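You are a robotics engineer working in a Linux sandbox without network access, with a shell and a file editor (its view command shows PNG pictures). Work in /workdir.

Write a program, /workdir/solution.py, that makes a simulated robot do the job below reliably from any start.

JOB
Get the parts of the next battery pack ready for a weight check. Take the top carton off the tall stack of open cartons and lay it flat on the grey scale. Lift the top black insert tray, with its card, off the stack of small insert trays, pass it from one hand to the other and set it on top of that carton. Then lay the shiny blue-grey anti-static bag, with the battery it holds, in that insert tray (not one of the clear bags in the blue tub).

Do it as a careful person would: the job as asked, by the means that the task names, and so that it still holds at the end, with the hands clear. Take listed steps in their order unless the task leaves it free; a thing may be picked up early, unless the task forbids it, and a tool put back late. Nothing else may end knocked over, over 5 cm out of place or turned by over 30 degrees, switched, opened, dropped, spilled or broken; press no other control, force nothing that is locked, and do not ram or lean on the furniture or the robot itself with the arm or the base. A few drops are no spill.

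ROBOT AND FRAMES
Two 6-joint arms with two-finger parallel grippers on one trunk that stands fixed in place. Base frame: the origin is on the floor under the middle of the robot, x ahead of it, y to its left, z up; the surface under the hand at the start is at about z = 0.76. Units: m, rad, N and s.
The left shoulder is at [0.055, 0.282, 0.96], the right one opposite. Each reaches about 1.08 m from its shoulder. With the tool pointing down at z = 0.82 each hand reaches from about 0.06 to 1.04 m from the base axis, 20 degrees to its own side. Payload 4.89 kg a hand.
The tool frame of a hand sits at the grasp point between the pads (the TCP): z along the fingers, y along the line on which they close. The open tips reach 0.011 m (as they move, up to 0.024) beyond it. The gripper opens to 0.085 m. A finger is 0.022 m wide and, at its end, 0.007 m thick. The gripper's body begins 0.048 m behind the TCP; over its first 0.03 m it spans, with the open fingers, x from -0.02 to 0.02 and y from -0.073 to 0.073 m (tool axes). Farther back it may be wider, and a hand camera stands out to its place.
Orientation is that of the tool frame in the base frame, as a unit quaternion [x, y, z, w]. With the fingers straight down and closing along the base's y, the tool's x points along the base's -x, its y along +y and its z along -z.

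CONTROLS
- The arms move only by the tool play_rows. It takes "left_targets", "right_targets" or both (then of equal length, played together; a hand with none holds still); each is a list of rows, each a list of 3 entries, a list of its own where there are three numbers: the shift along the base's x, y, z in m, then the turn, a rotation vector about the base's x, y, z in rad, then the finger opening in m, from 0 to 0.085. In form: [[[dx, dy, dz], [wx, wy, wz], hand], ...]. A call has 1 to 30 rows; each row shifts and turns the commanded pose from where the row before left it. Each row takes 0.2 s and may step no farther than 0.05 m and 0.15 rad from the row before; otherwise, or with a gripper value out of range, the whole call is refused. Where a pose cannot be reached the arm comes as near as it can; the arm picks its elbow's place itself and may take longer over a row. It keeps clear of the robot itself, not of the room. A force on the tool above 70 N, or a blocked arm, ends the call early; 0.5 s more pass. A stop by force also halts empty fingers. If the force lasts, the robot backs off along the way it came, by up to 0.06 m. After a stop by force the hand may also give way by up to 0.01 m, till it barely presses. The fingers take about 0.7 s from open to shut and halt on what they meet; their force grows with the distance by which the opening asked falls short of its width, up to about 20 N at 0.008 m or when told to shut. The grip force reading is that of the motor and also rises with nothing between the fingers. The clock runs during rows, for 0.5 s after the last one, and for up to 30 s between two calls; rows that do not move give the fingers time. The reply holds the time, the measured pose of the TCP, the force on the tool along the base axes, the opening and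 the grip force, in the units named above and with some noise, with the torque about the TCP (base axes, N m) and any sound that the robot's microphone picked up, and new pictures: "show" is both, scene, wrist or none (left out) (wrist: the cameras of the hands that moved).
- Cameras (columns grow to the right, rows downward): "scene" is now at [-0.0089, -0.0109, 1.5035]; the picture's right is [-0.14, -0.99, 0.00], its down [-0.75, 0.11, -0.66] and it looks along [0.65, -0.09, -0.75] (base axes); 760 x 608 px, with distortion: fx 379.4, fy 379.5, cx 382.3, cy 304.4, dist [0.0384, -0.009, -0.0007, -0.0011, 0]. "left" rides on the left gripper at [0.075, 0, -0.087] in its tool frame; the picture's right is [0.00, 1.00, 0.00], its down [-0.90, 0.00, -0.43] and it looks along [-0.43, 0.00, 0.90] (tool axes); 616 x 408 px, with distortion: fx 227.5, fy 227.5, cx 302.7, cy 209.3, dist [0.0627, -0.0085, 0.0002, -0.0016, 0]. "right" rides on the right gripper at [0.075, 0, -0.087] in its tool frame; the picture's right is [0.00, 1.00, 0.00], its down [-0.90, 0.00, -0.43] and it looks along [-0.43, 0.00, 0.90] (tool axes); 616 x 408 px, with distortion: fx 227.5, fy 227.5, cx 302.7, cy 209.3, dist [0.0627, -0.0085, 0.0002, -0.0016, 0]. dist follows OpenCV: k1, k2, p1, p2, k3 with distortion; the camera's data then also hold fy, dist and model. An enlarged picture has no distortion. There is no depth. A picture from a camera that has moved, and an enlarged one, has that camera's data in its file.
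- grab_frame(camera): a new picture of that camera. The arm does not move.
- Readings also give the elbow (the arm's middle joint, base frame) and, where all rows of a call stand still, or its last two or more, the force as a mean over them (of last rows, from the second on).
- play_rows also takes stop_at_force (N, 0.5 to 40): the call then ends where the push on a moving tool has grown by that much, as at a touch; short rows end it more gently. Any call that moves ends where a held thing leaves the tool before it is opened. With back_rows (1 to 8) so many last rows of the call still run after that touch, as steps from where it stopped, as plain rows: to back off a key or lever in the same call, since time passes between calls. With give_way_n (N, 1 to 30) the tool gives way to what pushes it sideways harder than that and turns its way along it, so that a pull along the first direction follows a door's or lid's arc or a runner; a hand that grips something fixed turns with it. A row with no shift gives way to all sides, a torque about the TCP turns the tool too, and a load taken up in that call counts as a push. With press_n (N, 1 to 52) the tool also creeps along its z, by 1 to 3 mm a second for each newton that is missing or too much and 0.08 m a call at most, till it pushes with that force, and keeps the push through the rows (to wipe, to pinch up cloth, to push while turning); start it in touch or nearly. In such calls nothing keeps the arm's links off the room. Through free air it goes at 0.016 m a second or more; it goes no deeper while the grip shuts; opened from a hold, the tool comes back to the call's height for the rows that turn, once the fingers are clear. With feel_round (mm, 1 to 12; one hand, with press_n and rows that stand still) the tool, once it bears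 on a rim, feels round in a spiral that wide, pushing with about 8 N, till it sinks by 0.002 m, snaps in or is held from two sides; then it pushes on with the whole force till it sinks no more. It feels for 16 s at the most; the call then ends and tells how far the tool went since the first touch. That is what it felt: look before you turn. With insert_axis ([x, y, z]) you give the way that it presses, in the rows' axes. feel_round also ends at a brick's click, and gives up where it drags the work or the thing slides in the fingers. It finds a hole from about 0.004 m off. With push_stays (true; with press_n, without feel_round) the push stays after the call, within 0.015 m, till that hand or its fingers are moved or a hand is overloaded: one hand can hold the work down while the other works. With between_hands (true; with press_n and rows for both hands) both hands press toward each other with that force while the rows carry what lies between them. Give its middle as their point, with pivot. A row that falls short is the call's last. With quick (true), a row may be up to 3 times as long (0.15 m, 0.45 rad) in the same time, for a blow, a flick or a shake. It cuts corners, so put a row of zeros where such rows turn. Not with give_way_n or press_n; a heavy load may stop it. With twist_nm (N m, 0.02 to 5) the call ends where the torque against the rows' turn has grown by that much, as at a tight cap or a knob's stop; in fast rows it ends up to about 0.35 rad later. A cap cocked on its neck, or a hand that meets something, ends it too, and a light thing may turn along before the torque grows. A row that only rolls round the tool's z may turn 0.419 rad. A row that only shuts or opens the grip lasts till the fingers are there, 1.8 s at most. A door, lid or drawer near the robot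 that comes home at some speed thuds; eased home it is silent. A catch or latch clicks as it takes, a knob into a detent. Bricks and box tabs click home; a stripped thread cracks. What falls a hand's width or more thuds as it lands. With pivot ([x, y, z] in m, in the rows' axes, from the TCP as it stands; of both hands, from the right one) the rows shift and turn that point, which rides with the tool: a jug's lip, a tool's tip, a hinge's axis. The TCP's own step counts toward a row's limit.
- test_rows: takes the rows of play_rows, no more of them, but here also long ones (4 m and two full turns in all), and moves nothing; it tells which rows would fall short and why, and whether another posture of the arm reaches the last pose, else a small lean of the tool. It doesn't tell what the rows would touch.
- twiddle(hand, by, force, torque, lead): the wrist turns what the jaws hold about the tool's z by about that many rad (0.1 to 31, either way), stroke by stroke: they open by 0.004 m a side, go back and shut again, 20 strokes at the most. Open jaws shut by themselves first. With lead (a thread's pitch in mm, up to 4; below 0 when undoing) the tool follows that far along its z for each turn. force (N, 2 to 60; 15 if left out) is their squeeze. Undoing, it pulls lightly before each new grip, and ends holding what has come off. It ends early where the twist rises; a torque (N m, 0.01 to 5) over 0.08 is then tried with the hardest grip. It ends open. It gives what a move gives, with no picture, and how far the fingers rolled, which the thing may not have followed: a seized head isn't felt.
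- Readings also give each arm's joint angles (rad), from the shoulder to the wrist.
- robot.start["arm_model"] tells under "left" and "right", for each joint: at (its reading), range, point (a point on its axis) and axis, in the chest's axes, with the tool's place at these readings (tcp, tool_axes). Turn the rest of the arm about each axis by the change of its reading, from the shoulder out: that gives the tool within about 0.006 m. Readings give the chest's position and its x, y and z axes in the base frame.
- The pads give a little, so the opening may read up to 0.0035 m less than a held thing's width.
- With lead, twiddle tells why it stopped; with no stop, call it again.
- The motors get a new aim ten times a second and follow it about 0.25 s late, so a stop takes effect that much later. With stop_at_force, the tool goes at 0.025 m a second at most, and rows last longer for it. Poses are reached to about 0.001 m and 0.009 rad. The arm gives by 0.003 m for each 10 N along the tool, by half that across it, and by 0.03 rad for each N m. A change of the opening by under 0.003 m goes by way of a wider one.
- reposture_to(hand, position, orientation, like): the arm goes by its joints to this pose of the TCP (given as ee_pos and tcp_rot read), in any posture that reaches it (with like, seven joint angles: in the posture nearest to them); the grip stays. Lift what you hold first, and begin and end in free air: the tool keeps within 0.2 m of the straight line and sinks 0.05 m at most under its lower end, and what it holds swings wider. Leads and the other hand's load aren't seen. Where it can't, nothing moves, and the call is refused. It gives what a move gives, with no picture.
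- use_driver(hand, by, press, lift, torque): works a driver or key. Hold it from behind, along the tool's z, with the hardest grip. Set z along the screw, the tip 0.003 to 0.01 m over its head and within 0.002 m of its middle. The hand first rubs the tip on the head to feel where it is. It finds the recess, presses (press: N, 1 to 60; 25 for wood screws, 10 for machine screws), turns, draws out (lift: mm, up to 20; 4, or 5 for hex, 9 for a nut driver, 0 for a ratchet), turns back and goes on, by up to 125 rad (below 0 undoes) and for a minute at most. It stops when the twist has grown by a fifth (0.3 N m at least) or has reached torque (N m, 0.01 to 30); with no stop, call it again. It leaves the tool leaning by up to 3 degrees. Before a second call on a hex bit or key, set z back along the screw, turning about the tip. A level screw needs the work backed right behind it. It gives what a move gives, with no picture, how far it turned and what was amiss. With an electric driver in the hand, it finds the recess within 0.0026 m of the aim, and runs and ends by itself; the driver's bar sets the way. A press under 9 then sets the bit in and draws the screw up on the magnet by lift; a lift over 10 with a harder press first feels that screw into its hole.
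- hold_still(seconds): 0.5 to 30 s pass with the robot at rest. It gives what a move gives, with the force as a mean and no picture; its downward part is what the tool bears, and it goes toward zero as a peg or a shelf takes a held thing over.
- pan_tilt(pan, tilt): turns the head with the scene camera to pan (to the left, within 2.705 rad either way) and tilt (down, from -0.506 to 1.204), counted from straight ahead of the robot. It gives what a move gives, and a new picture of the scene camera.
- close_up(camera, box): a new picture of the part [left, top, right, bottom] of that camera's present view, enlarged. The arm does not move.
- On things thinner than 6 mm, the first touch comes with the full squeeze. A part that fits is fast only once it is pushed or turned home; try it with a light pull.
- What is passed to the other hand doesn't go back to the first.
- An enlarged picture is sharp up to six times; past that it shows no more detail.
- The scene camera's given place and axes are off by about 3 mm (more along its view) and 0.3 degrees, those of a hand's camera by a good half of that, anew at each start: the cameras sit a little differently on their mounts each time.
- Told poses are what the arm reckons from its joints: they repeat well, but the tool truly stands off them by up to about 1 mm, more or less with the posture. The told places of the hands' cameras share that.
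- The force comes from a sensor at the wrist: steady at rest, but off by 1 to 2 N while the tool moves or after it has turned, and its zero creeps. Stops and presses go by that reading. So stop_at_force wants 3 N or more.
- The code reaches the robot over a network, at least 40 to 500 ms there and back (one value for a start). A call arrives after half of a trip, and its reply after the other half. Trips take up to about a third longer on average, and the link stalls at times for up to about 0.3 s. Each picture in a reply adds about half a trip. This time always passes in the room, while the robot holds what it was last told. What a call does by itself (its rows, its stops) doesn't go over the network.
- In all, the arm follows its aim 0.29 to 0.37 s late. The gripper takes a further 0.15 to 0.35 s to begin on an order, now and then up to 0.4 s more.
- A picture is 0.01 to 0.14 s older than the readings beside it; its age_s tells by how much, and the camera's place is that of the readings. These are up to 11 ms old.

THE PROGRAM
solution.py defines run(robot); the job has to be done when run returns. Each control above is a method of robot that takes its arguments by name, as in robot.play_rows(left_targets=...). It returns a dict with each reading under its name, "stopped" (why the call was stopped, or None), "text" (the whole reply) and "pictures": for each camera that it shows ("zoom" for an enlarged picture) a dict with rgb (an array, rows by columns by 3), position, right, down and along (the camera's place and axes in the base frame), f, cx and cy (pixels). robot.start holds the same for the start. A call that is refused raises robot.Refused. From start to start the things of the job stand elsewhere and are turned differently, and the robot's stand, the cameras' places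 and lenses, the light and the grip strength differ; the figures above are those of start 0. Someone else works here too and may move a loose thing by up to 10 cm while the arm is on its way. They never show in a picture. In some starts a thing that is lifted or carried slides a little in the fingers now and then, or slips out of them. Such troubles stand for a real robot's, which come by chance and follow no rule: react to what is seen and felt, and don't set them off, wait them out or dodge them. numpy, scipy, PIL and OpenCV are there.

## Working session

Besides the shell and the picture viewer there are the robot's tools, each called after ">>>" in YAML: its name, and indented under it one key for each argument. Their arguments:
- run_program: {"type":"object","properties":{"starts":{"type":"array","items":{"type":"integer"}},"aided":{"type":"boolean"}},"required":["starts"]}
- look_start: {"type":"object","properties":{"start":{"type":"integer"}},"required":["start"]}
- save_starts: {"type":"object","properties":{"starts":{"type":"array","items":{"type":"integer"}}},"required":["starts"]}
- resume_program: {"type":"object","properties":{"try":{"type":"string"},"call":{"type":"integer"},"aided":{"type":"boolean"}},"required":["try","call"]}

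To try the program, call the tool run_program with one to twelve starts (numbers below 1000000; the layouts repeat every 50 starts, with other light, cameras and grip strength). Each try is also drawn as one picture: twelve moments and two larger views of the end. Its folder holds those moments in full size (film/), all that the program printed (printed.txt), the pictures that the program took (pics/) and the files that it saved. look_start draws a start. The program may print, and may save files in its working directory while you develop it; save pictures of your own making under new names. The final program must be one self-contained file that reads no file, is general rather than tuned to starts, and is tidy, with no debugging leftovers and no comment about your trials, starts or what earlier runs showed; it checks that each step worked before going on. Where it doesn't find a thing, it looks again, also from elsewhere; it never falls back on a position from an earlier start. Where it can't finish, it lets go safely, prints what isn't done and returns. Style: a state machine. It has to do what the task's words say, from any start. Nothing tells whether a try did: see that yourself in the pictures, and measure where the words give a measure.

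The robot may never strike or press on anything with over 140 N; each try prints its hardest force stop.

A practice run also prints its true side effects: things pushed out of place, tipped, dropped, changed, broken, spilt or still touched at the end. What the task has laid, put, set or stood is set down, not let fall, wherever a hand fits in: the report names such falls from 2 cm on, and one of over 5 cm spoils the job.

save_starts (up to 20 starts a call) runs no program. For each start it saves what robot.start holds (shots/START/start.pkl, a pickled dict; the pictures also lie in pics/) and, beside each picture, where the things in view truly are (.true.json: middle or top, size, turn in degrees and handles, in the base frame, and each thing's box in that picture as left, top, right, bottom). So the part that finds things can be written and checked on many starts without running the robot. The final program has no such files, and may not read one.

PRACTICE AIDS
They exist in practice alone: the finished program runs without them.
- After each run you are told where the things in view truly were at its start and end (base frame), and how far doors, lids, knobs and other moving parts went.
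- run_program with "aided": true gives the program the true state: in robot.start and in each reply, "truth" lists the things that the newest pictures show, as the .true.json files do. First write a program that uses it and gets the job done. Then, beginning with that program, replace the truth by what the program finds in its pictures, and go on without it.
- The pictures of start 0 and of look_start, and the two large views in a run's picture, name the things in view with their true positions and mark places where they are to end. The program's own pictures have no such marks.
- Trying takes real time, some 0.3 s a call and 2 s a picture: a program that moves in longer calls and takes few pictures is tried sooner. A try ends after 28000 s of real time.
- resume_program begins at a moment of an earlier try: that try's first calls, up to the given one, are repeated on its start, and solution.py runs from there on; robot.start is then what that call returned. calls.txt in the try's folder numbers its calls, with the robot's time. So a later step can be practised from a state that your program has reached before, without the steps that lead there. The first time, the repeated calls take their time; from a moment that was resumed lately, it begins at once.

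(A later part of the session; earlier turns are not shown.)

View /workdir/v/m1.png

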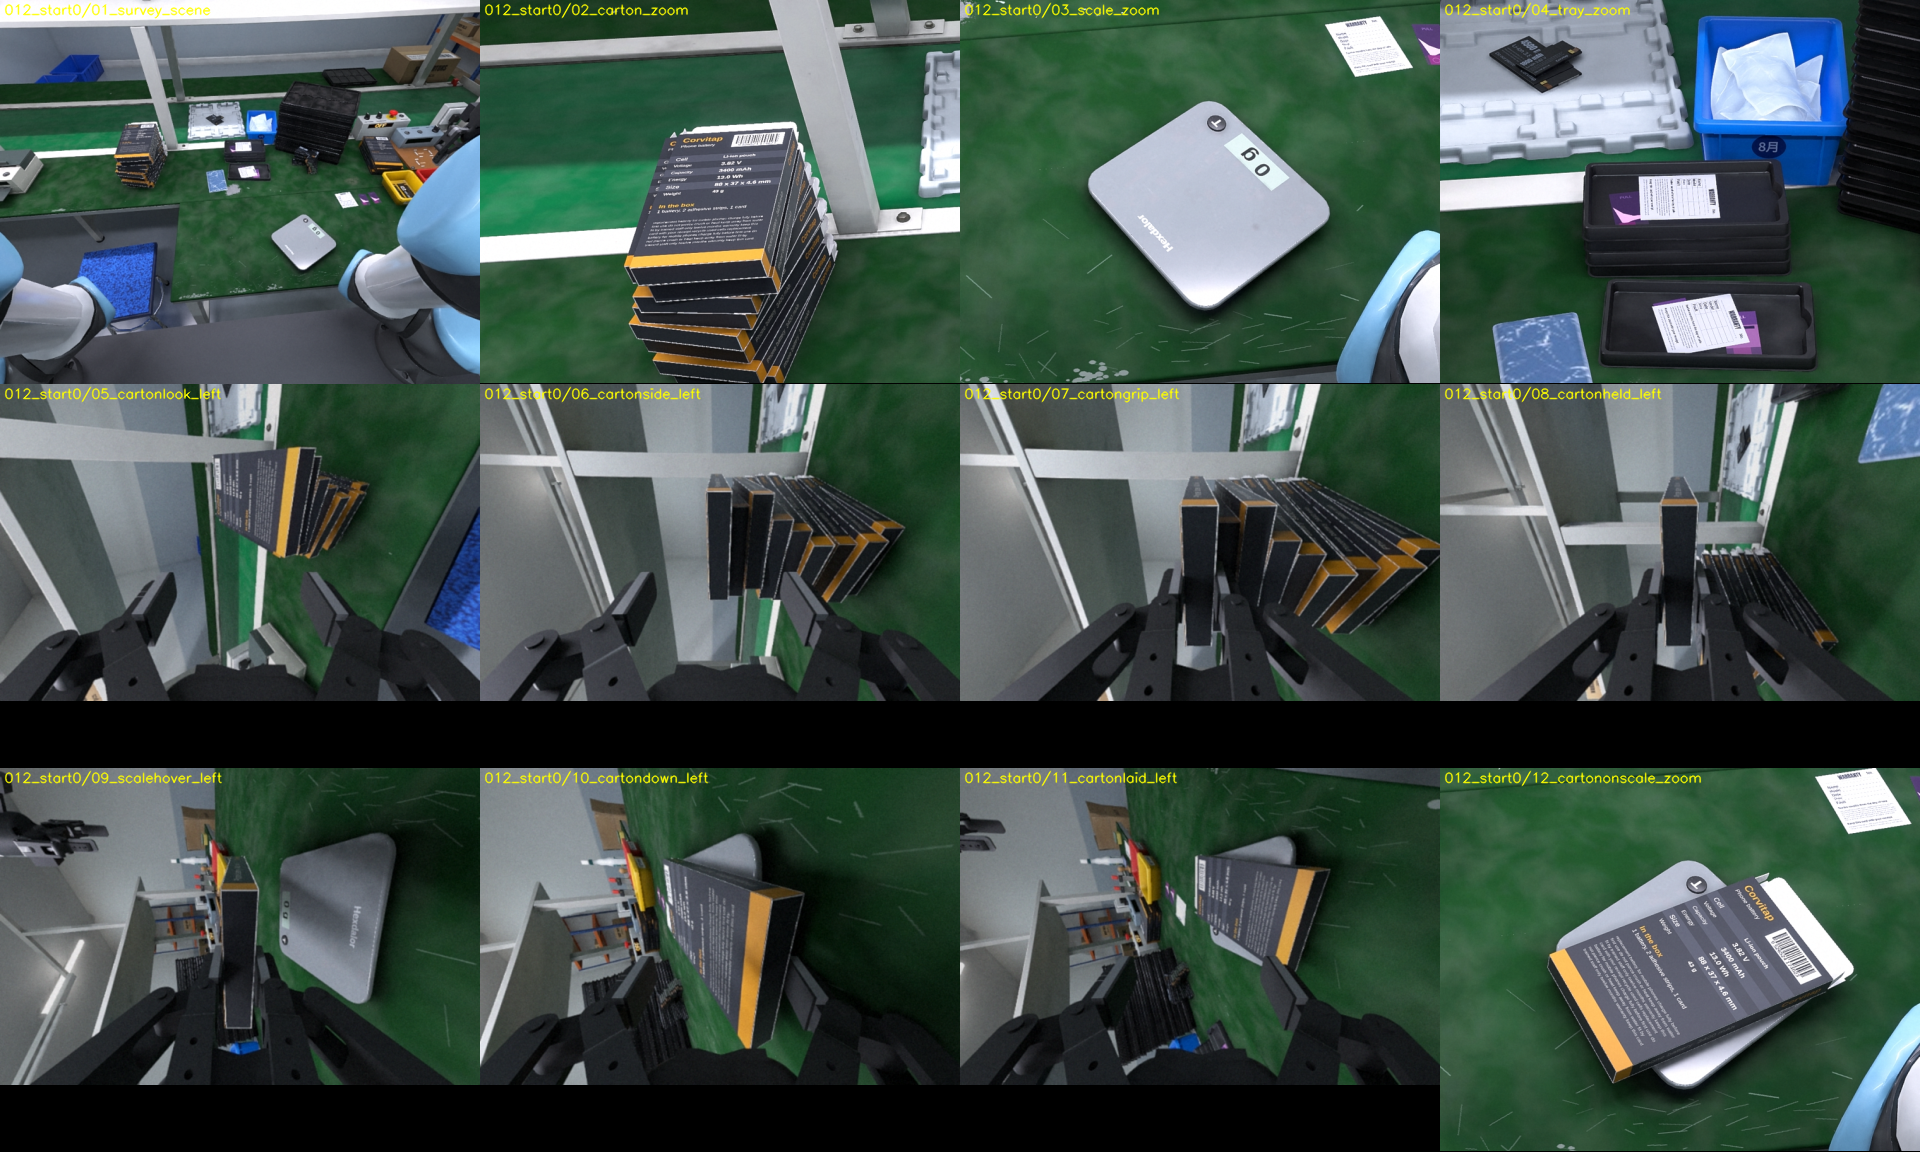

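View /workdir/v/m.png

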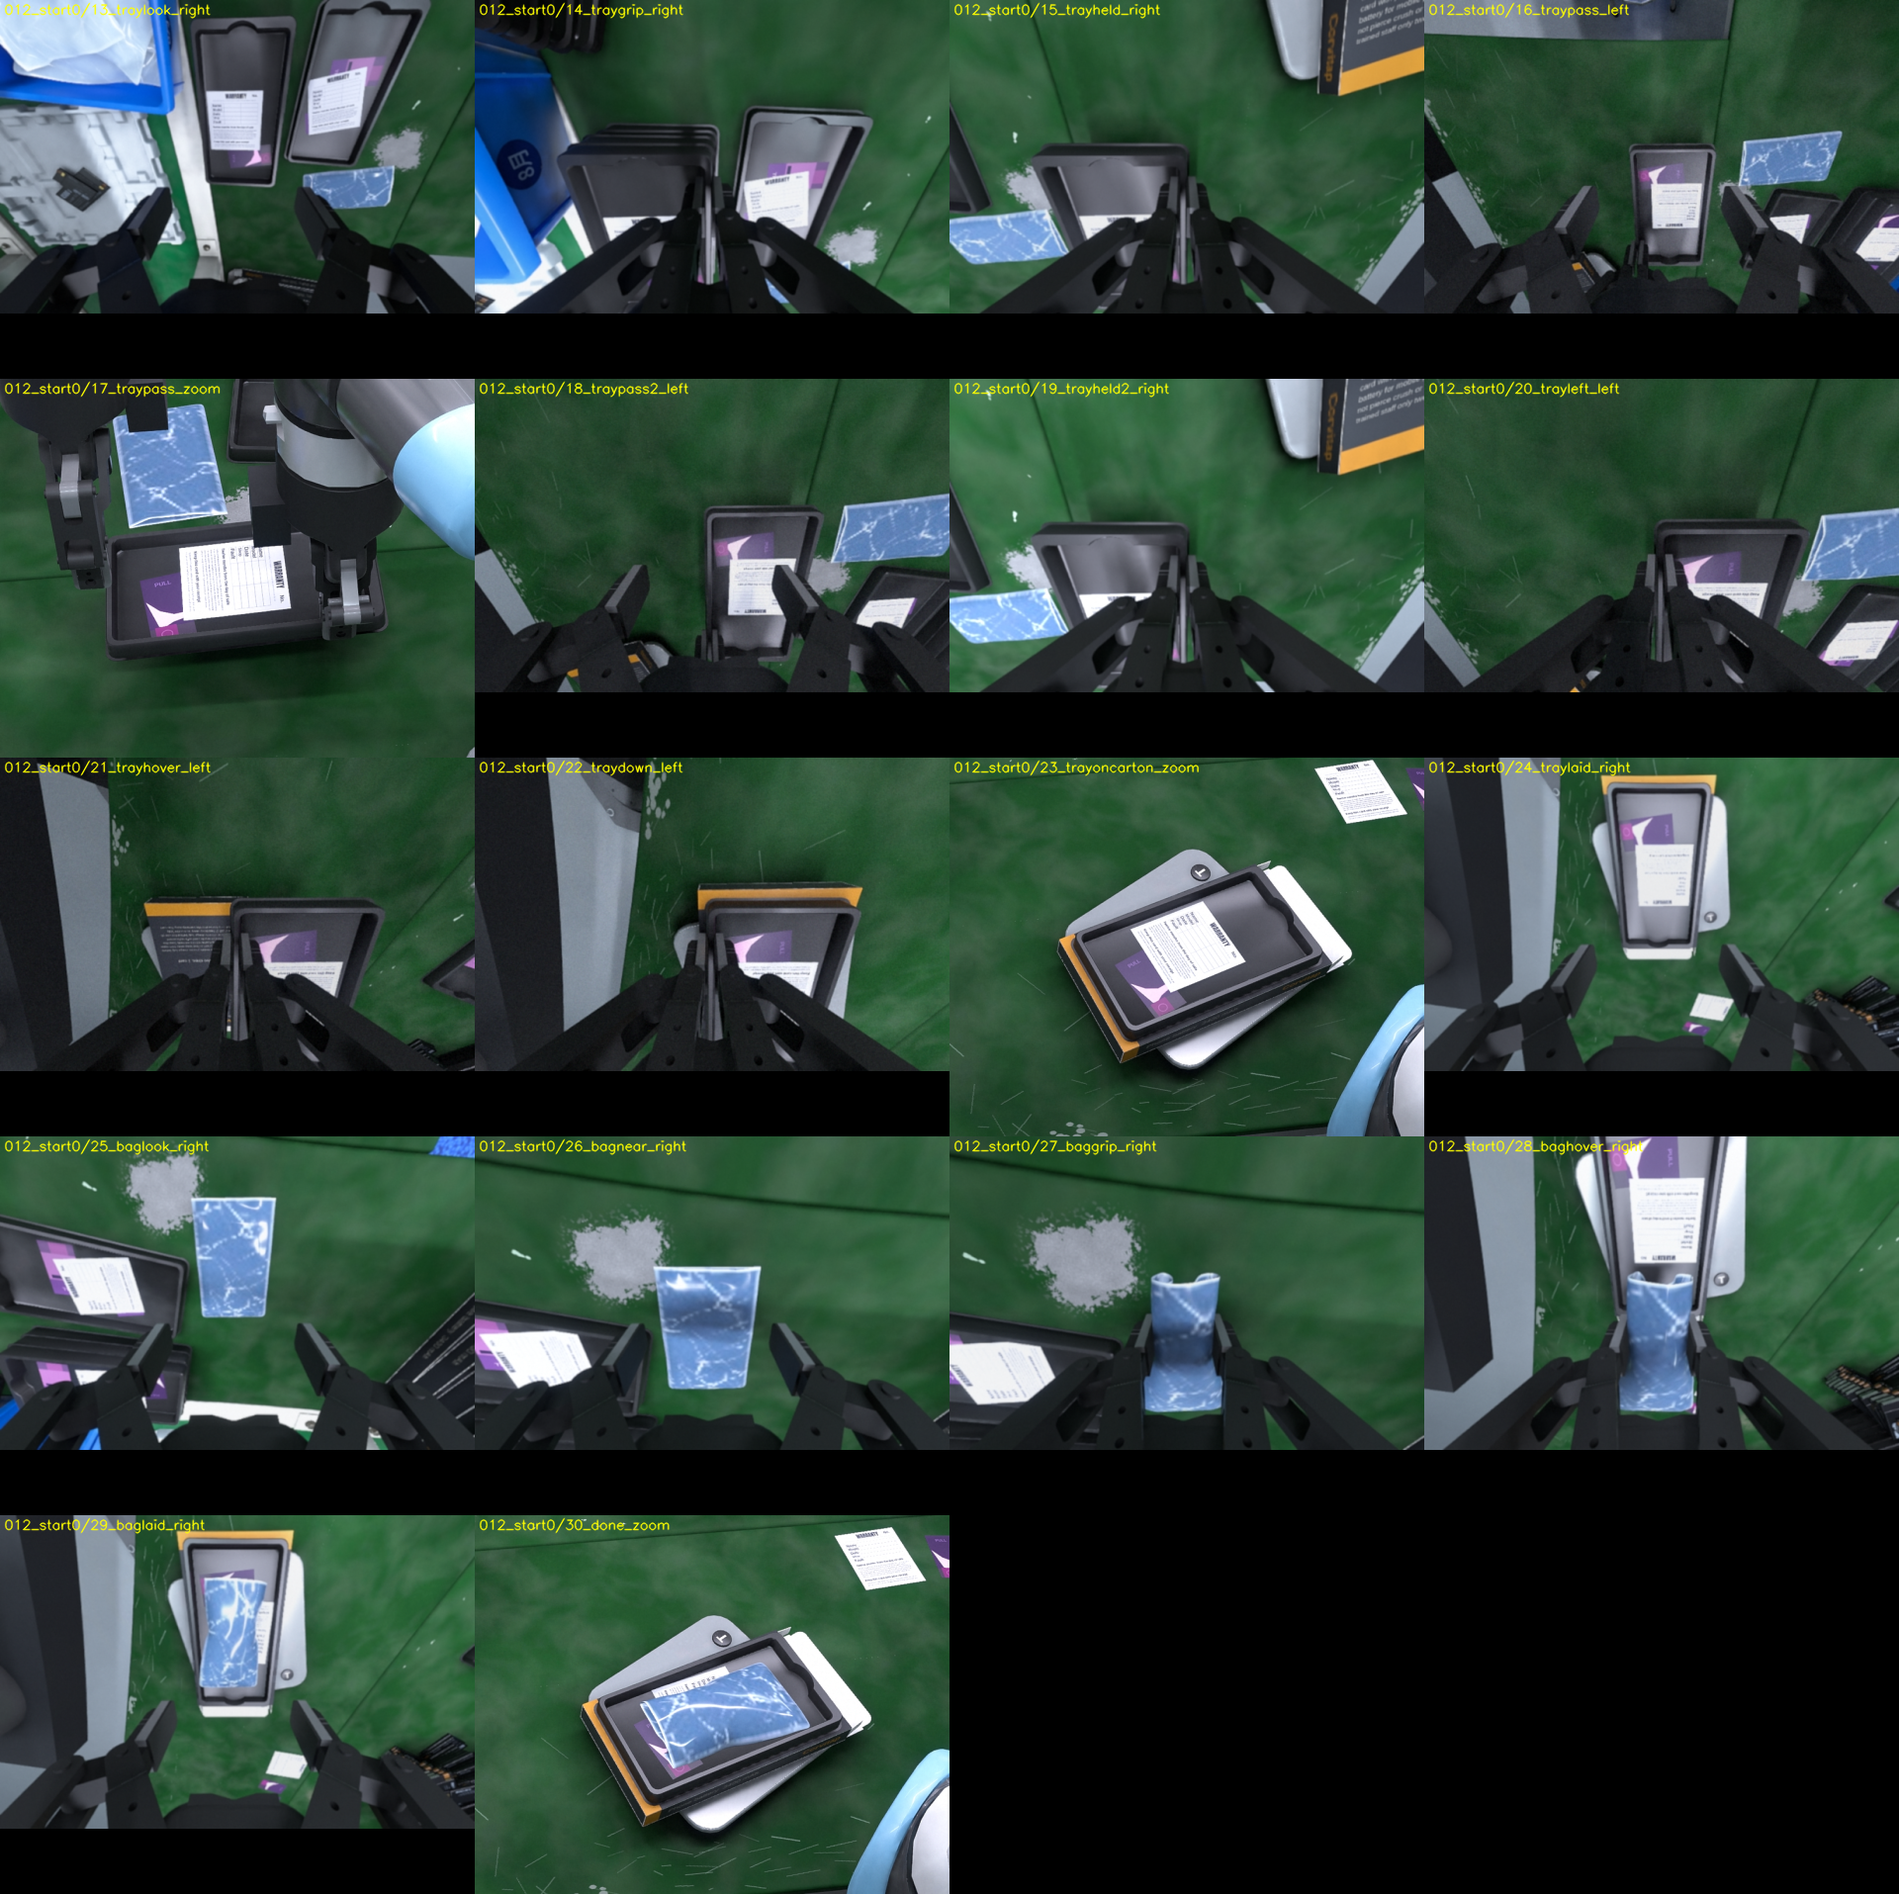

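>>> run_program:
  starts: [1,2,3,4,5,6,7,8]
  aided: true

```text
start 1: the program ran to its end; ended at 179 s after 101 calls; force stops 0; side effects: bagged battery was pushed out of place; picture: runs/013_start1/film.png
truly, at the start (base frame, m): battery carton middle [0.76, 0.302, 0.954], turned -90.0 degrees; check scale middle [0.387, -0.06, 0.769], turned 171.0 degrees; insert tray middle [0.877, -0.107, 0.807], turned -94.0 degrees; front filled anti-static bag middle [0.716, 0.031, 0.764]; insert top [0.877, -0.105, 0.803], turned -94.0 degrees; battery carton middle [0.79, 0.325, 0.934], turned -88.0 degrees; battery carton middle [0.785, 0.309, 0.913], turned -90.0 degrees; battery carton middle [0.788, 0.321, 0.893], turned -97.0 degrees; battery carton middle [0.792, 0.325, 0.872], turned -101.0 degrees; battery carton middle [0.787, 0.33, 0.852], turned -105.0 degrees; tuck tongue middle [0.884, 0.302, 0.95], turned to 75.4 degrees (shut -20.0, open 90.0); battery carton middle [0.814, 0.337, 0.831], turned -106.0 degrees; battery carton middle [0.811, 0.339, 0.811], turned -105.0 degrees; tuck tongue middle [0.914, 0.329, 0.928], turned to 78.8 degrees (shut -20.0, open 90.0); battery carton middle [0.8, 0.334, 0.791], turned -104.0 degrees; battery carton middle [0.809, 0.33, 0.77], turned -100.0 degrees
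truly, at the end (base frame, m): battery carton middle [0.419, -0.055, 0.788], turned -179.0 degrees; check scale middle [0.387, -0.06, 0.769], turned 171.0 degrees; insert tray middle [0.419, -0.054, 0.805], turned -89.0 degrees; front filled anti-static bag middle [0.415, -0.053, 0.812]; insert top [0.419, -0.052, 0.801], turned -89.0 degrees
truly, parts that move: tuck tongue turns from -20 (shut) to 90 (open) degrees: 75.4 at the start, 75.4 to 75.4 on the way, 75.4 at the end; tuck tongue turns from -20 (shut) to 90 (open) degrees: 78.8 at the start, 78.8 to 78.8 on the way, 78.8 at the end; check scale tare button slides from 0 (shut) to 2 (open) mm: -0 at the start, -0 to -0 on the way, -0 at the end; tuck tongue turns from -20 (shut) to 90 (open) degrees: 75.4 at the start, 75.4 to 75.4 on the way, 75.4 at the end; tuck tongue turns from -20 (shut) to 90 (open) degrees: 69.8 at the start, 69.8 to 69.8 on the way, 69.8 at the end; dust flap turns from 0 (shut) to 150 (open) degrees: 90.6 at the start, 89.3 to 90.6 on the way, 89.3 at the end; dust flap turns from 0 (shut) to 150 (open) degrees: 90.6 at the start, 90.6 to 90.6 on the way, 90.6 at the end; dust flap turns from 0 (shut) to 150 (open) degrees: 79 at the start, 79 to 79 on the way, 79 at the end

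start 2: the program ran to its end; ended at 171 s after 100 calls; force stops 0; side effects: bagged battery was pushed out of place; picture: runs/013_start2/film.png
truly, at the start (base frame, m): battery carton middle [0.76, 0.202, 0.954], turned -90.0 degrees; check scale middle [0.444, -0.386, 0.769], turned 46.0 degrees; insert tray middle [0.877, -0.207, 0.807], turned -94.0 degrees; front filled anti-static bag middle [0.716, -0.069, 0.764]; insert top [0.877, -0.205, 0.803], turned -94.0 degrees; battery carton middle [0.79, 0.225, 0.934], turned -88.0 degrees; battery carton middle [0.785, 0.209, 0.913], turned -90.0 degrees; battery carton middle [0.788, 0.22, 0.893], turned -97.0 degrees; battery carton middle [0.792, 0.224, 0.872], turned -101.0 degrees; check scale tare button middle [0.525, -0.393, 0.779], slid to -0.0 (shut 0.0, open 0.002); battery carton middle [0.787, 0.23, 0.852], turned -105.0 degrees; tuck tongue middle [0.884, 0.202, 0.95], turned to 75.4 degrees (shut -20.0, open 90.0); adhesive strip middle [0.741, -0.242, 0.762], its own corners [[0.713, -0.226, 0.762], [0.712, -0.256, 0.762], [0.768, -0.258, 0.762], [0.769, -0.228, 0.762]], 100% lying open; insert tray middle [0.753, -0.215, 0.767], turned -98.0 degrees; warranty card middle [0.756, -0.208, 0.763], its own corners [[0.783, -0.168, 0.763], [0.72, -0.176, 0.763], [0.73, -0.248, 0.763], [0.793, -0.239, 0.763]], 100% lying open; battery carton middle [0.814, 0.237, 0.831], turned -106.0 degrees
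truly, at the end (base frame, m): battery carton middle [0.433, -0.378, 0.788], turned -149.0 degrees; check scale middle [0.444, -0.386, 0.769], turned 46.0 degrees; insert tray middle [0.432, -0.378, 0.805], turned -59.0 degrees; front filled anti-static bag middle [0.431, -0.379, 0.812]; insert top [0.431, -0.376, 0.801], turned -59.0 degrees
truly, parts that move: check scale tare button slides from 0 (shut) to 2 (open) mm: -0 at the start, -0 to -0 on the way, -0 at the end; tuck tongue turns from -20 (shut) to 90 (open) degrees: 75.4 at the start, 75.4 to 75.4 on the way, 75.4 at the end; tuck tongue turns from -20 (shut) to 90 (open) degrees: 75.4 at the start, 75.4 to 75.4 on the way, 75.4 at the end; tuck tongue turns from -20 (shut) to 90 (open) degrees: 78.8 at the start, 78.8 to 78.8 on the way, 78.8 at the end; tuck tongue turns from -20 (shut) to 90 (open) degrees: 69.8 at the start, 69.8 to 69.8 on the way, 69.8 at the end; dust flap turns from 0 (shut) to 150 (open) degrees: 90.6 at the start, 89.3 to 90.6 on the way, 89.3 at the end; dust flap turns from 0 (shut) to 150 (open) degrees: 90.6 at the start, 90.6 to 90.6 on the way, 90.6 at the end; dust flap turns from 0 (shut) to 150 (open) degrees: 79 at the start, 79 to 79 on the way, 79 at the end

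start 3: the program ran to its end; ended at 222 s after 112 calls; force stops 0; side effects: none; picture: runs/013_start3/film.png
truly, at the start (base frame, m): battery carton middle [0.76, 0.252, 0.954], turned -90.0 degrees; check scale middle [0.42, -0.171, 0.769], turned 165.0 degrees; insert tray middle [0.877, -0.157, 0.807], turned -94.0 degrees; front filled anti-static bag middle [0.716, -0.019, 0.764]; insert top [0.877, -0.155, 0.803], turned -94.0 degrees; battery carton middle [0.79, 0.275, 0.934], turned -88.0 degrees; battery carton middle [0.785, 0.259, 0.913], turned -90.0 degrees; battery carton middle [0.788, 0.271, 0.893], turned -97.0 degrees; battery carton middle [0.792, 0.275, 0.872], turned -101.0 degrees; battery carton middle [0.787, 0.28, 0.852], turned -105.0 degrees; tuck tongue middle [0.884, 0.252, 0.95], turned to 75.4 degrees (shut -20.0, open 90.0); battery carton middle [0.814, 0.287, 0.831], turned -106.0 degrees; battery carton middle [0.811, 0.289, 0.811], turned -105.0 degrees; tuck tongue middle [0.914, 0.279, 0.928], turned to 78.8 degrees (shut -20.0, open 90.0); dust flap middle [0.89, 0.205, 0.894], turned to 90.6 degrees (shut 0.0, open 150.0); battery carton middle [0.8, 0.284, 0.791], turned -104.0 degrees
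truly, at the end (base frame, m): battery carton middle [0.408, -0.194, 0.788], turned -120.0 degrees; check scale middle [0.42, -0.171, 0.769], turned 165.0 degrees; insert tray middle [0.407, -0.194, 0.805], turned -30.0 degrees; front filled anti-static bag middle [0.406, -0.195, 0.812]; insert top [0.406, -0.193, 0.801], turned -30.0 degrees
truly, parts that move: tuck tongue turns from -20 (shut) to 90 (open) degrees: 75.4 at the start, 75.4 to 75.4 on the way, 75.4 at the end; tuck tongue turns from -20 (shut) to 90 (open) degrees: 78.8 at the start, 78.8 to 78.8 on the way, 78.8 at the end; dust flap turns from 0 (shut) to 150 (open) degrees: 90.6 at the start, 77.2 to 90.6 on the way, 77.3 at the end; check scale tare button slides from 0 (shut) to 2 (open) mm: -0 at the start, -0 to -0 on the way, -0 at the end; tuck tongue turns from -20 (shut) to 90 (open) degrees: 75.4 at the start, 75.4 to 75.4 on the way, 75.4 at the end; dust flap turns from 0 (shut) to 150 (open) degrees: 90.6 at the start, 90.6 to 90.6 on the way, 90.6 at the end; dust flap turns from 0 (shut) to 150 (open) degrees: 79.5 at the start, 79.5 to 79.5 on the way, 79.5 at the end; dust flap turns from 0 (shut) to 150 (open) degrees: 79 at the start, 79 to 79 on the way, 79 at the end

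start 4: the program ran to its end; ended at 116 s after 77 calls; force stops 1, the hardest at 97 N; side effects: insert tipped; insert tray was let fall 5 cm into its place; picture: runs/013_start4/film.png
truly, at the start (base frame, m): battery carton middle [0.76, 0.252, 0.954], turned -90.0 degrees; check scale middle [0.426, -0.227, 0.769], turned -156.0 degrees; insert tray middle [0.877, -0.157, 0.807], turned -94.0 degrees; front filled anti-static bag middle [0.716, -0.019, 0.764]; insert top [0.877, -0.155, 0.803], turned -94.0 degrees; battery carton middle [0.79, 0.275, 0.934], turned -88.0 degrees; battery carton middle [0.785, 0.259, 0.913], turned -90.0 degrees; battery carton middle [0.788, 0.27, 0.893], turned -97.0 degrees; battery carton middle [0.792, 0.274, 0.872], turned -101.0 degrees; battery carton middle [0.787, 0.28, 0.852], turned -105.0 degrees; tuck tongue middle [0.884, 0.252, 0.95], turned to 75.4 degrees (shut -20.0, open 90.0); check scale tare button middle [0.353, -0.191, 0.779], slid to -0.0 (shut 0.0, open 0.002); battery carton middle [0.814, 0.287, 0.831], turned -106.0 degrees; tuck tongue middle [0.914, 0.279, 0.928], turned to 78.8 degrees (shut -20.0, open 90.0); battery carton middle [0.811, 0.289, 0.811], turned -105.0 degrees; adhesive strip middle [0.741, -0.192, 0.762], its own corners [[0.714, -0.176, 0.762], [0.712, -0.206, 0.762], [0.768, -0.208, 0.762], [0.769, -0.178, 0.762]], 100% lying open
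truly, at the end (base frame, m): battery carton middle [0.424, -0.219, 0.788], turned -171.0 degrees; check scale middle [0.426, -0.227, 0.769], turned -156.0 degrees; insert tray middle [0.485, -0.149, 0.79], turned -65.0 degrees; front filled anti-static bag middle [0.716, -0.019, 0.764]; insert top [0.486, -0.146, 0.794], turned -65.0 degrees; warranty card middle [0.482, -0.113, 0.789], its own corners [[0.509, -0.093, 0.76], [0.51, -0.151, 0.781], [0.446, -0.136, 0.809], [0.453, -0.075, 0.794]], 93% lying open; adhesive strip middle [0.481, -0.085, 0.761], its own corners [[0.458, -0.063, 0.761], [0.486, -0.053, 0.761], [0.503, -0.107, 0.76], [0.475, -0.116, 0.76]], 100% lying open; check scale tare button middle [0.353, -0.191, 0.779], slid to -0.0 (shut 0.0, open 0.002); carton lid middle [0.442, -0.327, 0.78], turned to 82.5 degrees (shut 0.0, open 175.0); tuck tongue middle [0.444, -0.34, 0.784], turned to 75.4 degrees (shut -20.0, open 90.0); dust flap middle [0.391, -0.334, 0.789], turned to 77.2 degrees (shut 0.0, open 150.0); adhesive strip middle [0.741, -0.192, 0.762], its own corners [[0.714, -0.176, 0.762], [0.712, -0.206, 0.762], [0.768, -0.208, 0.762], [0.769, -0.178, 0.762]], 100% lying open; insert tray middle [0.753, -0.165, 0.767], turned -98.0 degrees; warranty card middle [0.756, -0.158, 0.763], its own corners [[0.783, -0.118, 0.763], [0.72, -0.126, 0.763], [0.73, -0.198, 0.763], [0.793, -0.189, 0.763]], 100% lying open; adhesive strip middle [0.762, -0.138, 0.762], its own corners [[0.732, -0.128, 0.762], [0.737, -0.158, 0.762], [0.792, -0.148, 0.762], [0.787, -0.119, 0.762]], 100% lying open
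truly, parts that move: tuck tongue turns from -20 (shut) to 90 (open) degrees: 75.4 at the start, 75.4 to 75.4 on the way, 75.4 at the end; check scale tare button slides from 0 (shut) to 2 (open) mm: -0 at the start, -0 to -0 on the way, -0 at the end; tuck tongue turns from -20 (shut) to 90 (open) degrees: 78.8 at the start, 78.8 to 78.8 on the way, 78.8 at the end; tuck tongue turns from -20 (shut) to 90 (open) degrees: 75.4 at the start, 75.4 to 75.4 on the way, 75.4 at the end; dust flap turns from 0 (shut) to 150 (open) degrees: 84.4 at the start, 77.2 to 90.6 on the way, 77.2 at the end; dust flap turns from 0 (shut) to 150 (open) degrees: 90.6 at the start, 90.6 to 90.6 on the way, 90.6 at the end; dust flap turns from 0 (shut) to 150 (open) degrees: 79 at the start, 79 to 79 on the way, 79 at the end; dust flap turns from 0 (shut) to 150 (open) degrees: 79.5 at the start, 79.5 to 79.5 on the way, 79.5 at the end

start 5: the program ran to its end; ended at 192 s after 100 calls; force stops 0; side effects: bagged battery was pushed out of place; picture: runs/013_start5/film.png
truly, at the start (base frame, m): battery carton middle [0.76, 0.252, 0.954], turned -90.0 degrees; check scale middle [0.522, -0.358, 0.769], turned -82.0 degrees; insert tray middle [0.877, -0.157, 0.807], turned -94.0 degrees; front filled anti-static bag middle [0.716, -0.019, 0.764]; insert top [0.877, -0.155, 0.803], turned -94.0 degrees; battery carton middle [0.79, 0.275, 0.934], turned -88.0 degrees; battery carton middle [0.785, 0.259, 0.913], turned -90.0 degrees; battery carton middle [0.788, 0.27, 0.893], turned -97.0 degrees; battery carton middle [0.792, 0.274, 0.872], turned -101.0 degrees; battery carton middle [0.787, 0.28, 0.852], turned -105.0 degrees; tuck tongue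 middle [0.884, 0.252, 0.95], turned to 75.4 degrees (shut -20.0, open 90.0); check scale tare button middle [0.467, -0.418, 0.779], slid to -0.0 (shut 0.0, open 0.002); battery carton middle [0.814, 0.287, 0.831], turned -106.0 degrees
truly, at the end (base frame, m): battery carton middle [0.523, -0.354, 0.788], turned -162.0 degrees; check scale middle [0.522, -0.358, 0.769], turned -82.0 degrees; insert tray middle [0.523, -0.355, 0.805], turned -72.0 degrees; front filled anti-static bag middle [0.522, -0.355, 0.813]; insert top [0.523, -0.353, 0.801], turned -72.0 degrees
truly, parts that move: tuck tongue turns from -20 (shut) to 90 (open) degrees: 75.4 at the start, 75.4 to 75.4 on the way, 75.4 at the end; check scale tare button slides from 0 (shut) to 2 (open) mm: -0 at the start, -0 to -0 on the way, -0 at the end; tuck tongue turns from -20 (shut) to 90 (open) degrees: 75.4 at the start, 75.4 to 75.4 on the way, 75.4 at the end; tuck tongue turns from -20 (shut) to 90 (open) degrees: 78.8 at the start, 78.8 to 78.8 on the way, 78.8 at the end; dust flap turns from 0 (shut) to 150 (open) degrees: 79.5 at the start, 77.3 to 90.6 on the way, 77.3 at the end; dust flap turns from 0 (shut) to 150 (open) degrees: 90.6 at the start, 90.6 to 90.6 on the way, 90.6 at the end; dust flap turns from 0 (shut) to 150 (open) degrees: 79 at the start, 79 to 79 on the way, 79 at the end; dust flap turns from 0 (shut) to 150 (open) degrees: 79.5 at the start, 79.5 to 79.5 on the way, 79.5 at the end

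start 6: the program ran to its end; ended at 187 s after 100 calls; force stops 0; side effects: bagged battery was pushed out of place; picture: runs/013_start6/film.png
truly, at the start (base frame, m): battery carton middle [0.76, 0.202, 0.954], turned -90.0 degrees; check scale middle [0.46, -0.309, 0.769], turned -151.0 degrees; insert tray middle [0.877, -0.207, 0.807], turned -94.0 degrees; front filled anti-static bag middle [0.716, -0.069, 0.764]; insert top [0.877, -0.205, 0.803], turned -94.0 degrees; battery carton middle [0.79, 0.225, 0.934], turned -88.0 degrees; battery carton middle [0.785, 0.209, 0.913], turned -90.0 degrees; battery carton middle [0.788, 0.22, 0.893], turned -97.0 degrees; battery carton middle [0.792, 0.224, 0.872], turned -101.0 degrees; battery carton middle [0.787, 0.23, 0.852], turned -105.0 degrees; tuck tongue middle [0.884, 0.202, 0.95], turned to 75.4 degrees (shut -20.0, open 90.0); battery carton middle [0.814, 0.237, 0.831], turned -106.0 degrees; dust flap middle [0.89, 0.155, 0.894], turned to 90.6 degrees (shut 0.0, open 150.0); battery carton middle [0.811, 0.239, 0.811], turned -105.0 degrees; dust flap middle [0.889, 0.153, 0.873], turned to 79.5 degrees (shut 0.0, open 150.0); battery carton middle [0.8, 0.234, 0.791], turned -104.0 degrees
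truly, at the end (base frame, m): battery carton middle [0.465, -0.295, 0.788], turned -161.0 degrees; check scale middle [0.46, -0.309, 0.769], turned -151.0 degrees; insert tray middle [0.464, -0.296, 0.805], turned -71.0 degrees; front filled anti-static bag middle [0.462, -0.298, 0.813]; insert top [0.463, -0.294, 0.801], turned -71.0 degrees
truly, parts that move: tuck tongue turns from -20 (shut) to 90 (open) degrees: 75.4 at the start, 75.4 to 75.4 on the way, 75.4 at the end; dust flap turns from 0 (shut) to 150 (open) degrees: 90.6 at the start, 90.6 to 90.6 on the way, 90.6 at the end; dust flap turns from 0 (shut) to 150 (open) degrees: 79.5 at the start, 79.5 to 79.5 on the way, 79.5 at the end; check scale tare button slides from 0 (shut) to 2 (open) mm: -0 at the start, -0 to -0 on the way, -0 at the end; dust flap turns from 0 (shut) to 150 (open) degrees: 90.6 at the start, 90.6 to 90.6 on the way, 90.6 at the end; dust flap turns from 0 (shut) to 150 (open) degrees: 79 at the start, 79 to 79 on the way, 79 at the end; dust flap turns from 0 (shut) to 150 (open) degrees: 77.3 at the start, 77.3 to 77.3 on the way, 77.3 at the end; carton lid turns from 0 (shut) to 175 (open) degrees: 81.6 at the start, 81.6 to 81.6 on the way, 81.6 at the end

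start 7: the program ran to its end; ended at 229 s after 131 calls; force stops 0; side effects: bagged battery was pushed out of place; picture: runs/013_start7/film.png
truly, at the start (base frame, m): battery carton middle [0.76, 0.252, 0.954], turned -90.0 degrees; check scale middle [0.463, -0.352, 0.769], turned -166.0 degrees; insert tray middle [0.877, -0.157, 0.807], turned -94.0 degrees; front filled anti-static bag middle [0.716, -0.019, 0.764]; insert top [0.877, -0.155, 0.803], turned -94.0 degrees; battery carton middle [0.79, 0.275, 0.934], turned -88.0 degrees; battery carton middle [0.785, 0.259, 0.913], turned -90.0 degrees; phone battery middle [0.79, -0.42, 0.825], turned -134.0 degrees; phone battery middle [0.762, -0.439, 0.821], turned 142.0 degrees; short battery middle [0.799, -0.404, 0.821], turned -126.0 degrees; battery carton middle [0.788, 0.27, 0.893], turned -97.0 degrees; black blister tray middle [0.926, -0.488, 0.998], turned -118.0 degrees; short battery middle [0.801, -0.405, 0.816], turned -126.0 degrees; black blister tray middle [0.926, -0.485, 0.989], turned -118.0 degrees; phone battery middle [0.763, -0.441, 0.812], turned 146.0 degrees; black blister tray middle [0.925, -0.486, 0.98], turned -119.0 degrees
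truly, at the end (base frame, m): battery carton middle [0.472, -0.338, 0.788], turned -176.0 degrees; check scale middle [0.463, -0.352, 0.769], turned -166.0 degrees; insert tray middle [0.471, -0.338, 0.805], turned -86.0 degrees; front filled anti-static bag middle [0.473, -0.337, 0.813]; insert top [0.471, -0.336, 0.801], turned -86.0 degrees
truly, parts that move: check scale tare button slides from 0 (shut) to 2 (open) mm: -0 at the start, -0 to -0 on the way, -0 at the end; tuck tongue turns from -20 (shut) to 90 (open) degrees: 75.4 at the start, 75.4 to 75.4 on the way, 75.4 at the end; carton lid turns from 0 (shut) to 175 (open) degrees: 80.4 at the start, 80.4 to 81.7 on the way, 81.7 at the end; dust flap turns from 0 (shut) to 150 (open) degrees: 74.2 at the start, 74.2 to 74.2 on the way, 74.2 at the end; dust flap turns from 0 (shut) to 150 (open) degrees: 74.2 at the start, 74.2 to 74.2 on the way, 74.2 at the end; dust flap turns from 0 (shut) to 150 (open) degrees: 90.6 at the start, 90.6 to 90.6 on the way, 90.6 at the end; dust flap turns from 0 (shut) to 150 (open) degrees: 79 at the start, 79 to 79 on the way, 79 at the end; dust flap turns from 0 (shut) to 150 (open) degrees: 79.5 at the start, 79.5 to 79.5 on the way, 79.5 at the end

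start 8: the program ran to its end; ended at 41 s after 28 calls; force stops 0; side effects: carton is still touched; carton doesn't lie flat; picture: runs/013_start8/film.png
truly, at the start (base frame, m): battery carton middle [0.76, 0.302, 0.954], turned -90.0 degrees; check scale middle [0.393, 0.043, 0.769], turned -48.0 degrees; insert tray middle [0.877, -0.107, 0.807], turned -94.0 degrees; front filled anti-static bag middle [0.716, 0.031, 0.764]; insert top [0.877, -0.105, 0.803], turned -94.0 degrees; battery carton middle [0.79, 0.325, 0.934], turned -88.0 degrees; battery carton middle [0.785, 0.309, 0.913], turned -90.0 degrees; battery carton middle [0.788, 0.321, 0.893], turned -97.0 degrees; battery carton middle [0.792, 0.325, 0.872], turned -101.0 degrees; battery carton middle [0.787, 0.33, 0.852], turned -105.0 degrees; tuck tongue middle [0.884, 0.302, 0.95], turned to 75.4 degrees (shut -20.0, open 90.0); check scale tare button middle [0.382, -0.037, 0.779], slid to -0.0 (shut 0.0, open 0.002); battery carton middle [0.814, 0.337, 0.831], turned -106.0 degrees; adhesive strip middle [0.741, -0.142, 0.762], its own corners [[0.714, -0.126, 0.762], [0.712, -0.156, 0.762], [0.768, -0.158, 0.762], [0.77, -0.128, 0.762]], 100% lying open; tuck tongue middle [0.914, 0.329, 0.928], turned to 78.8 degrees (shut -20.0, open 90.0); insert tray middle [0.753, -0.114, 0.767], turned -97.0 degrees
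truly, at the end (base frame, m): battery carton middle [0.453, 0.059, 1.077], turned -131.0 degrees; insert tray middle [0.877, -0.107, 0.807], turned -94.0 degrees; front filled anti-static bag middle [0.716, 0.031, 0.764]; insert top [0.877, -0.105, 0.803], turned -94.0 degrees
truly, parts that move: tuck tongue turns from -20 (shut) to 90 (open) degrees: 75.4 at the start, 75.4 to 75.4 on the way, 75.4 at the end; check scale tare button slides from 0 (shut) to 2 (open) mm: -0 at the start, -0 to -0 on the way, -0 at the end; tuck tongue turns from -20 (shut) to 90 (open) degrees: 78.8 at the start, 78.8 to 78.8 on the way, 78.8 at the end; dust flap turns from 0 (shut) to 150 (open) degrees: 79.5 at the start, 79 to 90.6 on the way, 90.6 at the end; tuck tongue turns from -20 (shut) to 90 (open) degrees: 75.4 at the start, 75.4 to 75.4 on the way, 75.4 at the end; dust flap turns from 0 (shut) to 150 (open) degrees: 90.6 at the start, 90.6 to 90.6 on the way, 90.6 at the end; dust flap turns from 0 (shut) to 150 (open) degrees: 79 at the start, 79 to 79 on the way, 79 at the end; dust flap turns from 0 (shut) to 150 (open) degrees: 79.5 at the start, 79.5 to 79.5 on the way, 79.5 at the end
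```

```bash
cd /workdir; sed -n '/== bag/,$p' runs/013_start3/log.txt | cut -c1-150; echo; for s in 4; do sed -n '/== tray/,$p' runs/013_start$s/log.txt | cut -c1-200; done; echo; cat runs/013_start8/log.txt | sed -n '/^18/,$p' | cut -c1-250; cat runs/013_start8/printed.txt
```

```text
== bag
84 163.4 r [0.4285, -0.2075, 0.9247] F [6.7, 0.7, 3.0] w 0.0853 0.0 
86 168.1 r [0.7429, -0.0172, 0.8567] F [4.6, 0.2, 2.0] w 0.0853 0.0 
88 170.4 r [0.6981, -0.0223, 0.797] F [4.3, 0.3, 1.9] w 0.0853 0.2 
90 173.2 r [0.6982, -0.0223, 0.7715] F [4.4, 0.5, 2.7] w 0.0853 0.0 
91 175.1 r [0.6982, -0.0225, 0.7745] F [4.6, -0.7, 4.7] w 0.0756 2.3 
       bag [0.717, -0.021, 0.765] None None
92 177.1 r [0.6984, -0.0223, 0.7772] F [6.3, -0.5, 4.3] w 0.0664 2.7 
       bag [0.717, -0.021, 0.767] None None
93 179.7 r [0.6983, -0.0221, 0.7795] F [5.8, -1.5, 4.6] w 0.0568 1.2 
       bag [0.717, -0.02, 0.77] None None
94 181.7 r [0.6982, -0.0227, 0.7813] F [4.1, -1.0, 6.6] w 0.0472 1.9 
       bag [0.717, -0.022, 0.772] None None
95 183.7 r [0.6985, -0.0224, 0.7826] F [4.7, -0.6, 6.5] w 0.0384 18.2 
       bag [0.717, -0.023, 0.773] None None
97 186.8 r [0.6981, -0.0222, 0.8591] F [4.5, 0.6, 1.4] w 0.0384 17.9 
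       bag [0.717, -0.023, 0.849] None None
98 190.8 r [0.4583, -0.2252, 0.8961] F [7.2, 0.5, 2.6] w 0.0384 17.8 
       bag [0.473, -0.236, 0.886] None None
       bag [0.474, -0.236, 0.885] None None
100 194.9 r [0.3903, -0.1849, 0.8257] F [6.8, 0.7, 2.7] w 0.0384 18.1 
       bag [0.405, -0.196, 0.815] None None
101 196.9 r [0.3894, -0.1848, 0.826] F [7.0, 1.0, 3.3] w 0.0604 0.0 
       bag [0.406, -0.195, 0.812] None None
102 198.9 r [0.3899, -0.1848, 0.8383] F [6.7, 0.8, 2.9] w 0.0604 0.0 
103 201.1 r [0.3897, -0.185, 0.8758] F [6.7, 1.0, 2.9] w 0.0804 0.0 
104 202.9 r [0.4287, -0.208, 0.9239] F [6.9, 0.9, 2.8] w 0.0804 0.1 
106 207.8 r [0.4, -0.5808, 1.0993] F [5.0, 0.5, 2.0] w 0.0804 0.0 
108 212.1 l [0.3995, 0.5797, 1.3023] F [-1.6, 2.3, 0.1] w 0.022 0.1 
the hand fell short of its pose
110 217.2 r [0.4004, -0.5813, 1.3026] F [3.0, -2.5, -0.8] w 0.0804 0.1 
the hand fell short of its pose

== tray
38 57.6 r [0.8781, -0.1312, 0.9264] F [-2.9, 1.2, 4.8] w 0.0852 0.2 
40 59.4 r [0.8271, -0.2137, 0.8689] F [-2.1, 0.7, 4.7] w 0.0235 0.1 
41 61.2 r [0.8272, -0.2131, 0.8346] F [-2.0, 1.2, 4.8] w 0.0235 0.1 
42 64.3 r [0.8274, -0.2132, 0.8268] F [-0.5, 0.0, 1.3] w 0.0235 0.0 STOP stopped in row 13 (right hand): the force on the tool changed by as much as was asked; the commanded pose now lies on the row's
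touch 0.8027200481847669
44 66.3 r [0.8276, -0.2131, 0.8279] F [0.0, 0.1, 0.5] w 0.0235 0.1 
45 68.0 r [0.8276, -0.2131, 0.8279] F [-0.2, -0.2, 0.4] w 0.0048 17.6 
47 70.0 r [0.8273, -0.2128, 0.8598] F [0.0, 0.2, -0.1] w 0.0048 17.5 
       tray [0.877, -0.157, 0.839] -94.0 0
48 74.2 r [0.504, -0.0801, 0.8391] F [-0.2, 0.6, 0.0] w 0.0048 17.7 
       tray [0.55, -0.02, 0.816] -90.0 2
50 78.8 l [0.5347, 0.0699, 0.9098] F [1.1, -2.7, -0.1] w 0.0852 0.0 
53 80.5 l [0.5043, 0.0396, 0.87] F [2.0, -3.3, 0.5] w 0.0852 0.1 
56 83.0 l [0.5043, 0.0398, 0.87] F [2.4, -3.2, 0.5] w 0.0264 0.0 
57 85.1 l [0.5045, 0.0402, 0.8349] F [1.8, -3.1, 0.0] w 0.0264 0.1 
58 87.0 l [0.5045, 0.0403, 0.8351] F [1.3, -2.8, 1.1] w 0.0048 17.9 
       tray [0.55, -0.021, 0.815] -90.0 2
59 88.7 r [0.5039, -0.0802, 0.8389] F [-0.7, 0.0, 0.2] w 0.0259 0.1 
       tray [0.55, -0.02, 0.815] -90.0 2
60 90.6 r [0.5035, -0.0802, 0.8691] F [-0.6, -0.2, 0.2] w 0.0259 0.0 
61 92.3 r [0.504, -0.16, 0.9193] F [-0.6, 0.6, 0.3] w 0.0259 0.0 
       tray [0.55, -0.021, 0.815] -90.0 2
62 97.3 r [0.3992, -0.58, 1.0997] F [1.8, -1.7, -4.5] w 0.0259 0.1 
       tray [0.55, -0.02, 0.815] -90.0 2
64 100.4 l [0.4607, -0.0908, 0.8818] F [2.2, -3.7, 0.8] w 0.0 15.3 STOP stopped in row 13 (left hand): the held thing left the tool; the commanded pose is now the measured one
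       carton [0.424, -0.219, 0.788] -171.0 0
       tray [0.485, -0.149, 0.79] -65.0 156
SETBACK stopped in row 13 (left hand): the held thing left the tool; the commanded pose is now the measured one
== tray
67 105.2 r [0.4639, -0.1861, 0.9871] F [-0.8, 0.5, 0.8] w 0.0852 0.1 
SETBACK the hand fell short of its pose
== tray
70 107.3 r [0.4641, -0.1864, 0.9871] F [-0.9, 0.6, 0.8] w 0.0852 0.0 
SETBACK the hand fell short of its pose
73 110.2 l [0.4591, -0.082, 0.9904] F [1.6, -2.9, -2.1] w 0.0 15.2 STOP stopped in row 6 (right hand): the force on the tool passed its limit at 97 N (the readings are from after the stop) (hand on th
stopped in row 6 (right hand): the force on the tool passed its limit at 97 N (the readings are from after the stop) (hand on the other arm); the commanded pose is now the measured one
75 112.5 r [0.4673, -0.1836, 1.0523] F [1.0, -2.4, -0.9] w 0.0852 0.0 
the hand fell short of its pose

18 26.8 l [0.6175, 0.142, 0.9799] F [2.9, 0.6, 1.3] w 0.0204 31.6 
       carton [0.721, 0.142, 0.98] -90.0 0
seat -48.0 [-0.004  0.01   0.02 ] [[0.18, 0.3, 0.9], [0.21, 0.43, 0.99]]
{'stopped': None, 'text': "left hand would fall short: row 1, 2 (row 1: the arm would meet the robot's body; short by 0.04 m and 0.105 rad; no clear posture reaches the last pose from here; it does with the tool turned by [0.175, 0.087, 0.175] rad ab
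       carton [0.721, 0.142, 0.979] -90.0 0
21 29.9 l [0.3768, 0.1249, 0.9098] F [2.1, 0.2, 0.7] w 0.0204 31.5 
       carton [0.453, 0.06, 0.886] -131.0 13
SETBACK the hand fell short of its pose
24 33.4 l [0.3761, 0.1247, 1.1006] F [1.7, -0.1, 0.2] w 0.0204 31.6 
       carton [0.453, 0.059, 1.077] -131.0 13
it found no way there; nothing moved
25 37.0 r [0.4004, -0.5804, 1.3032] F [0.9, 1.3, -5.6] w 0.0852 0.1 
the hand fell short of its pose
```

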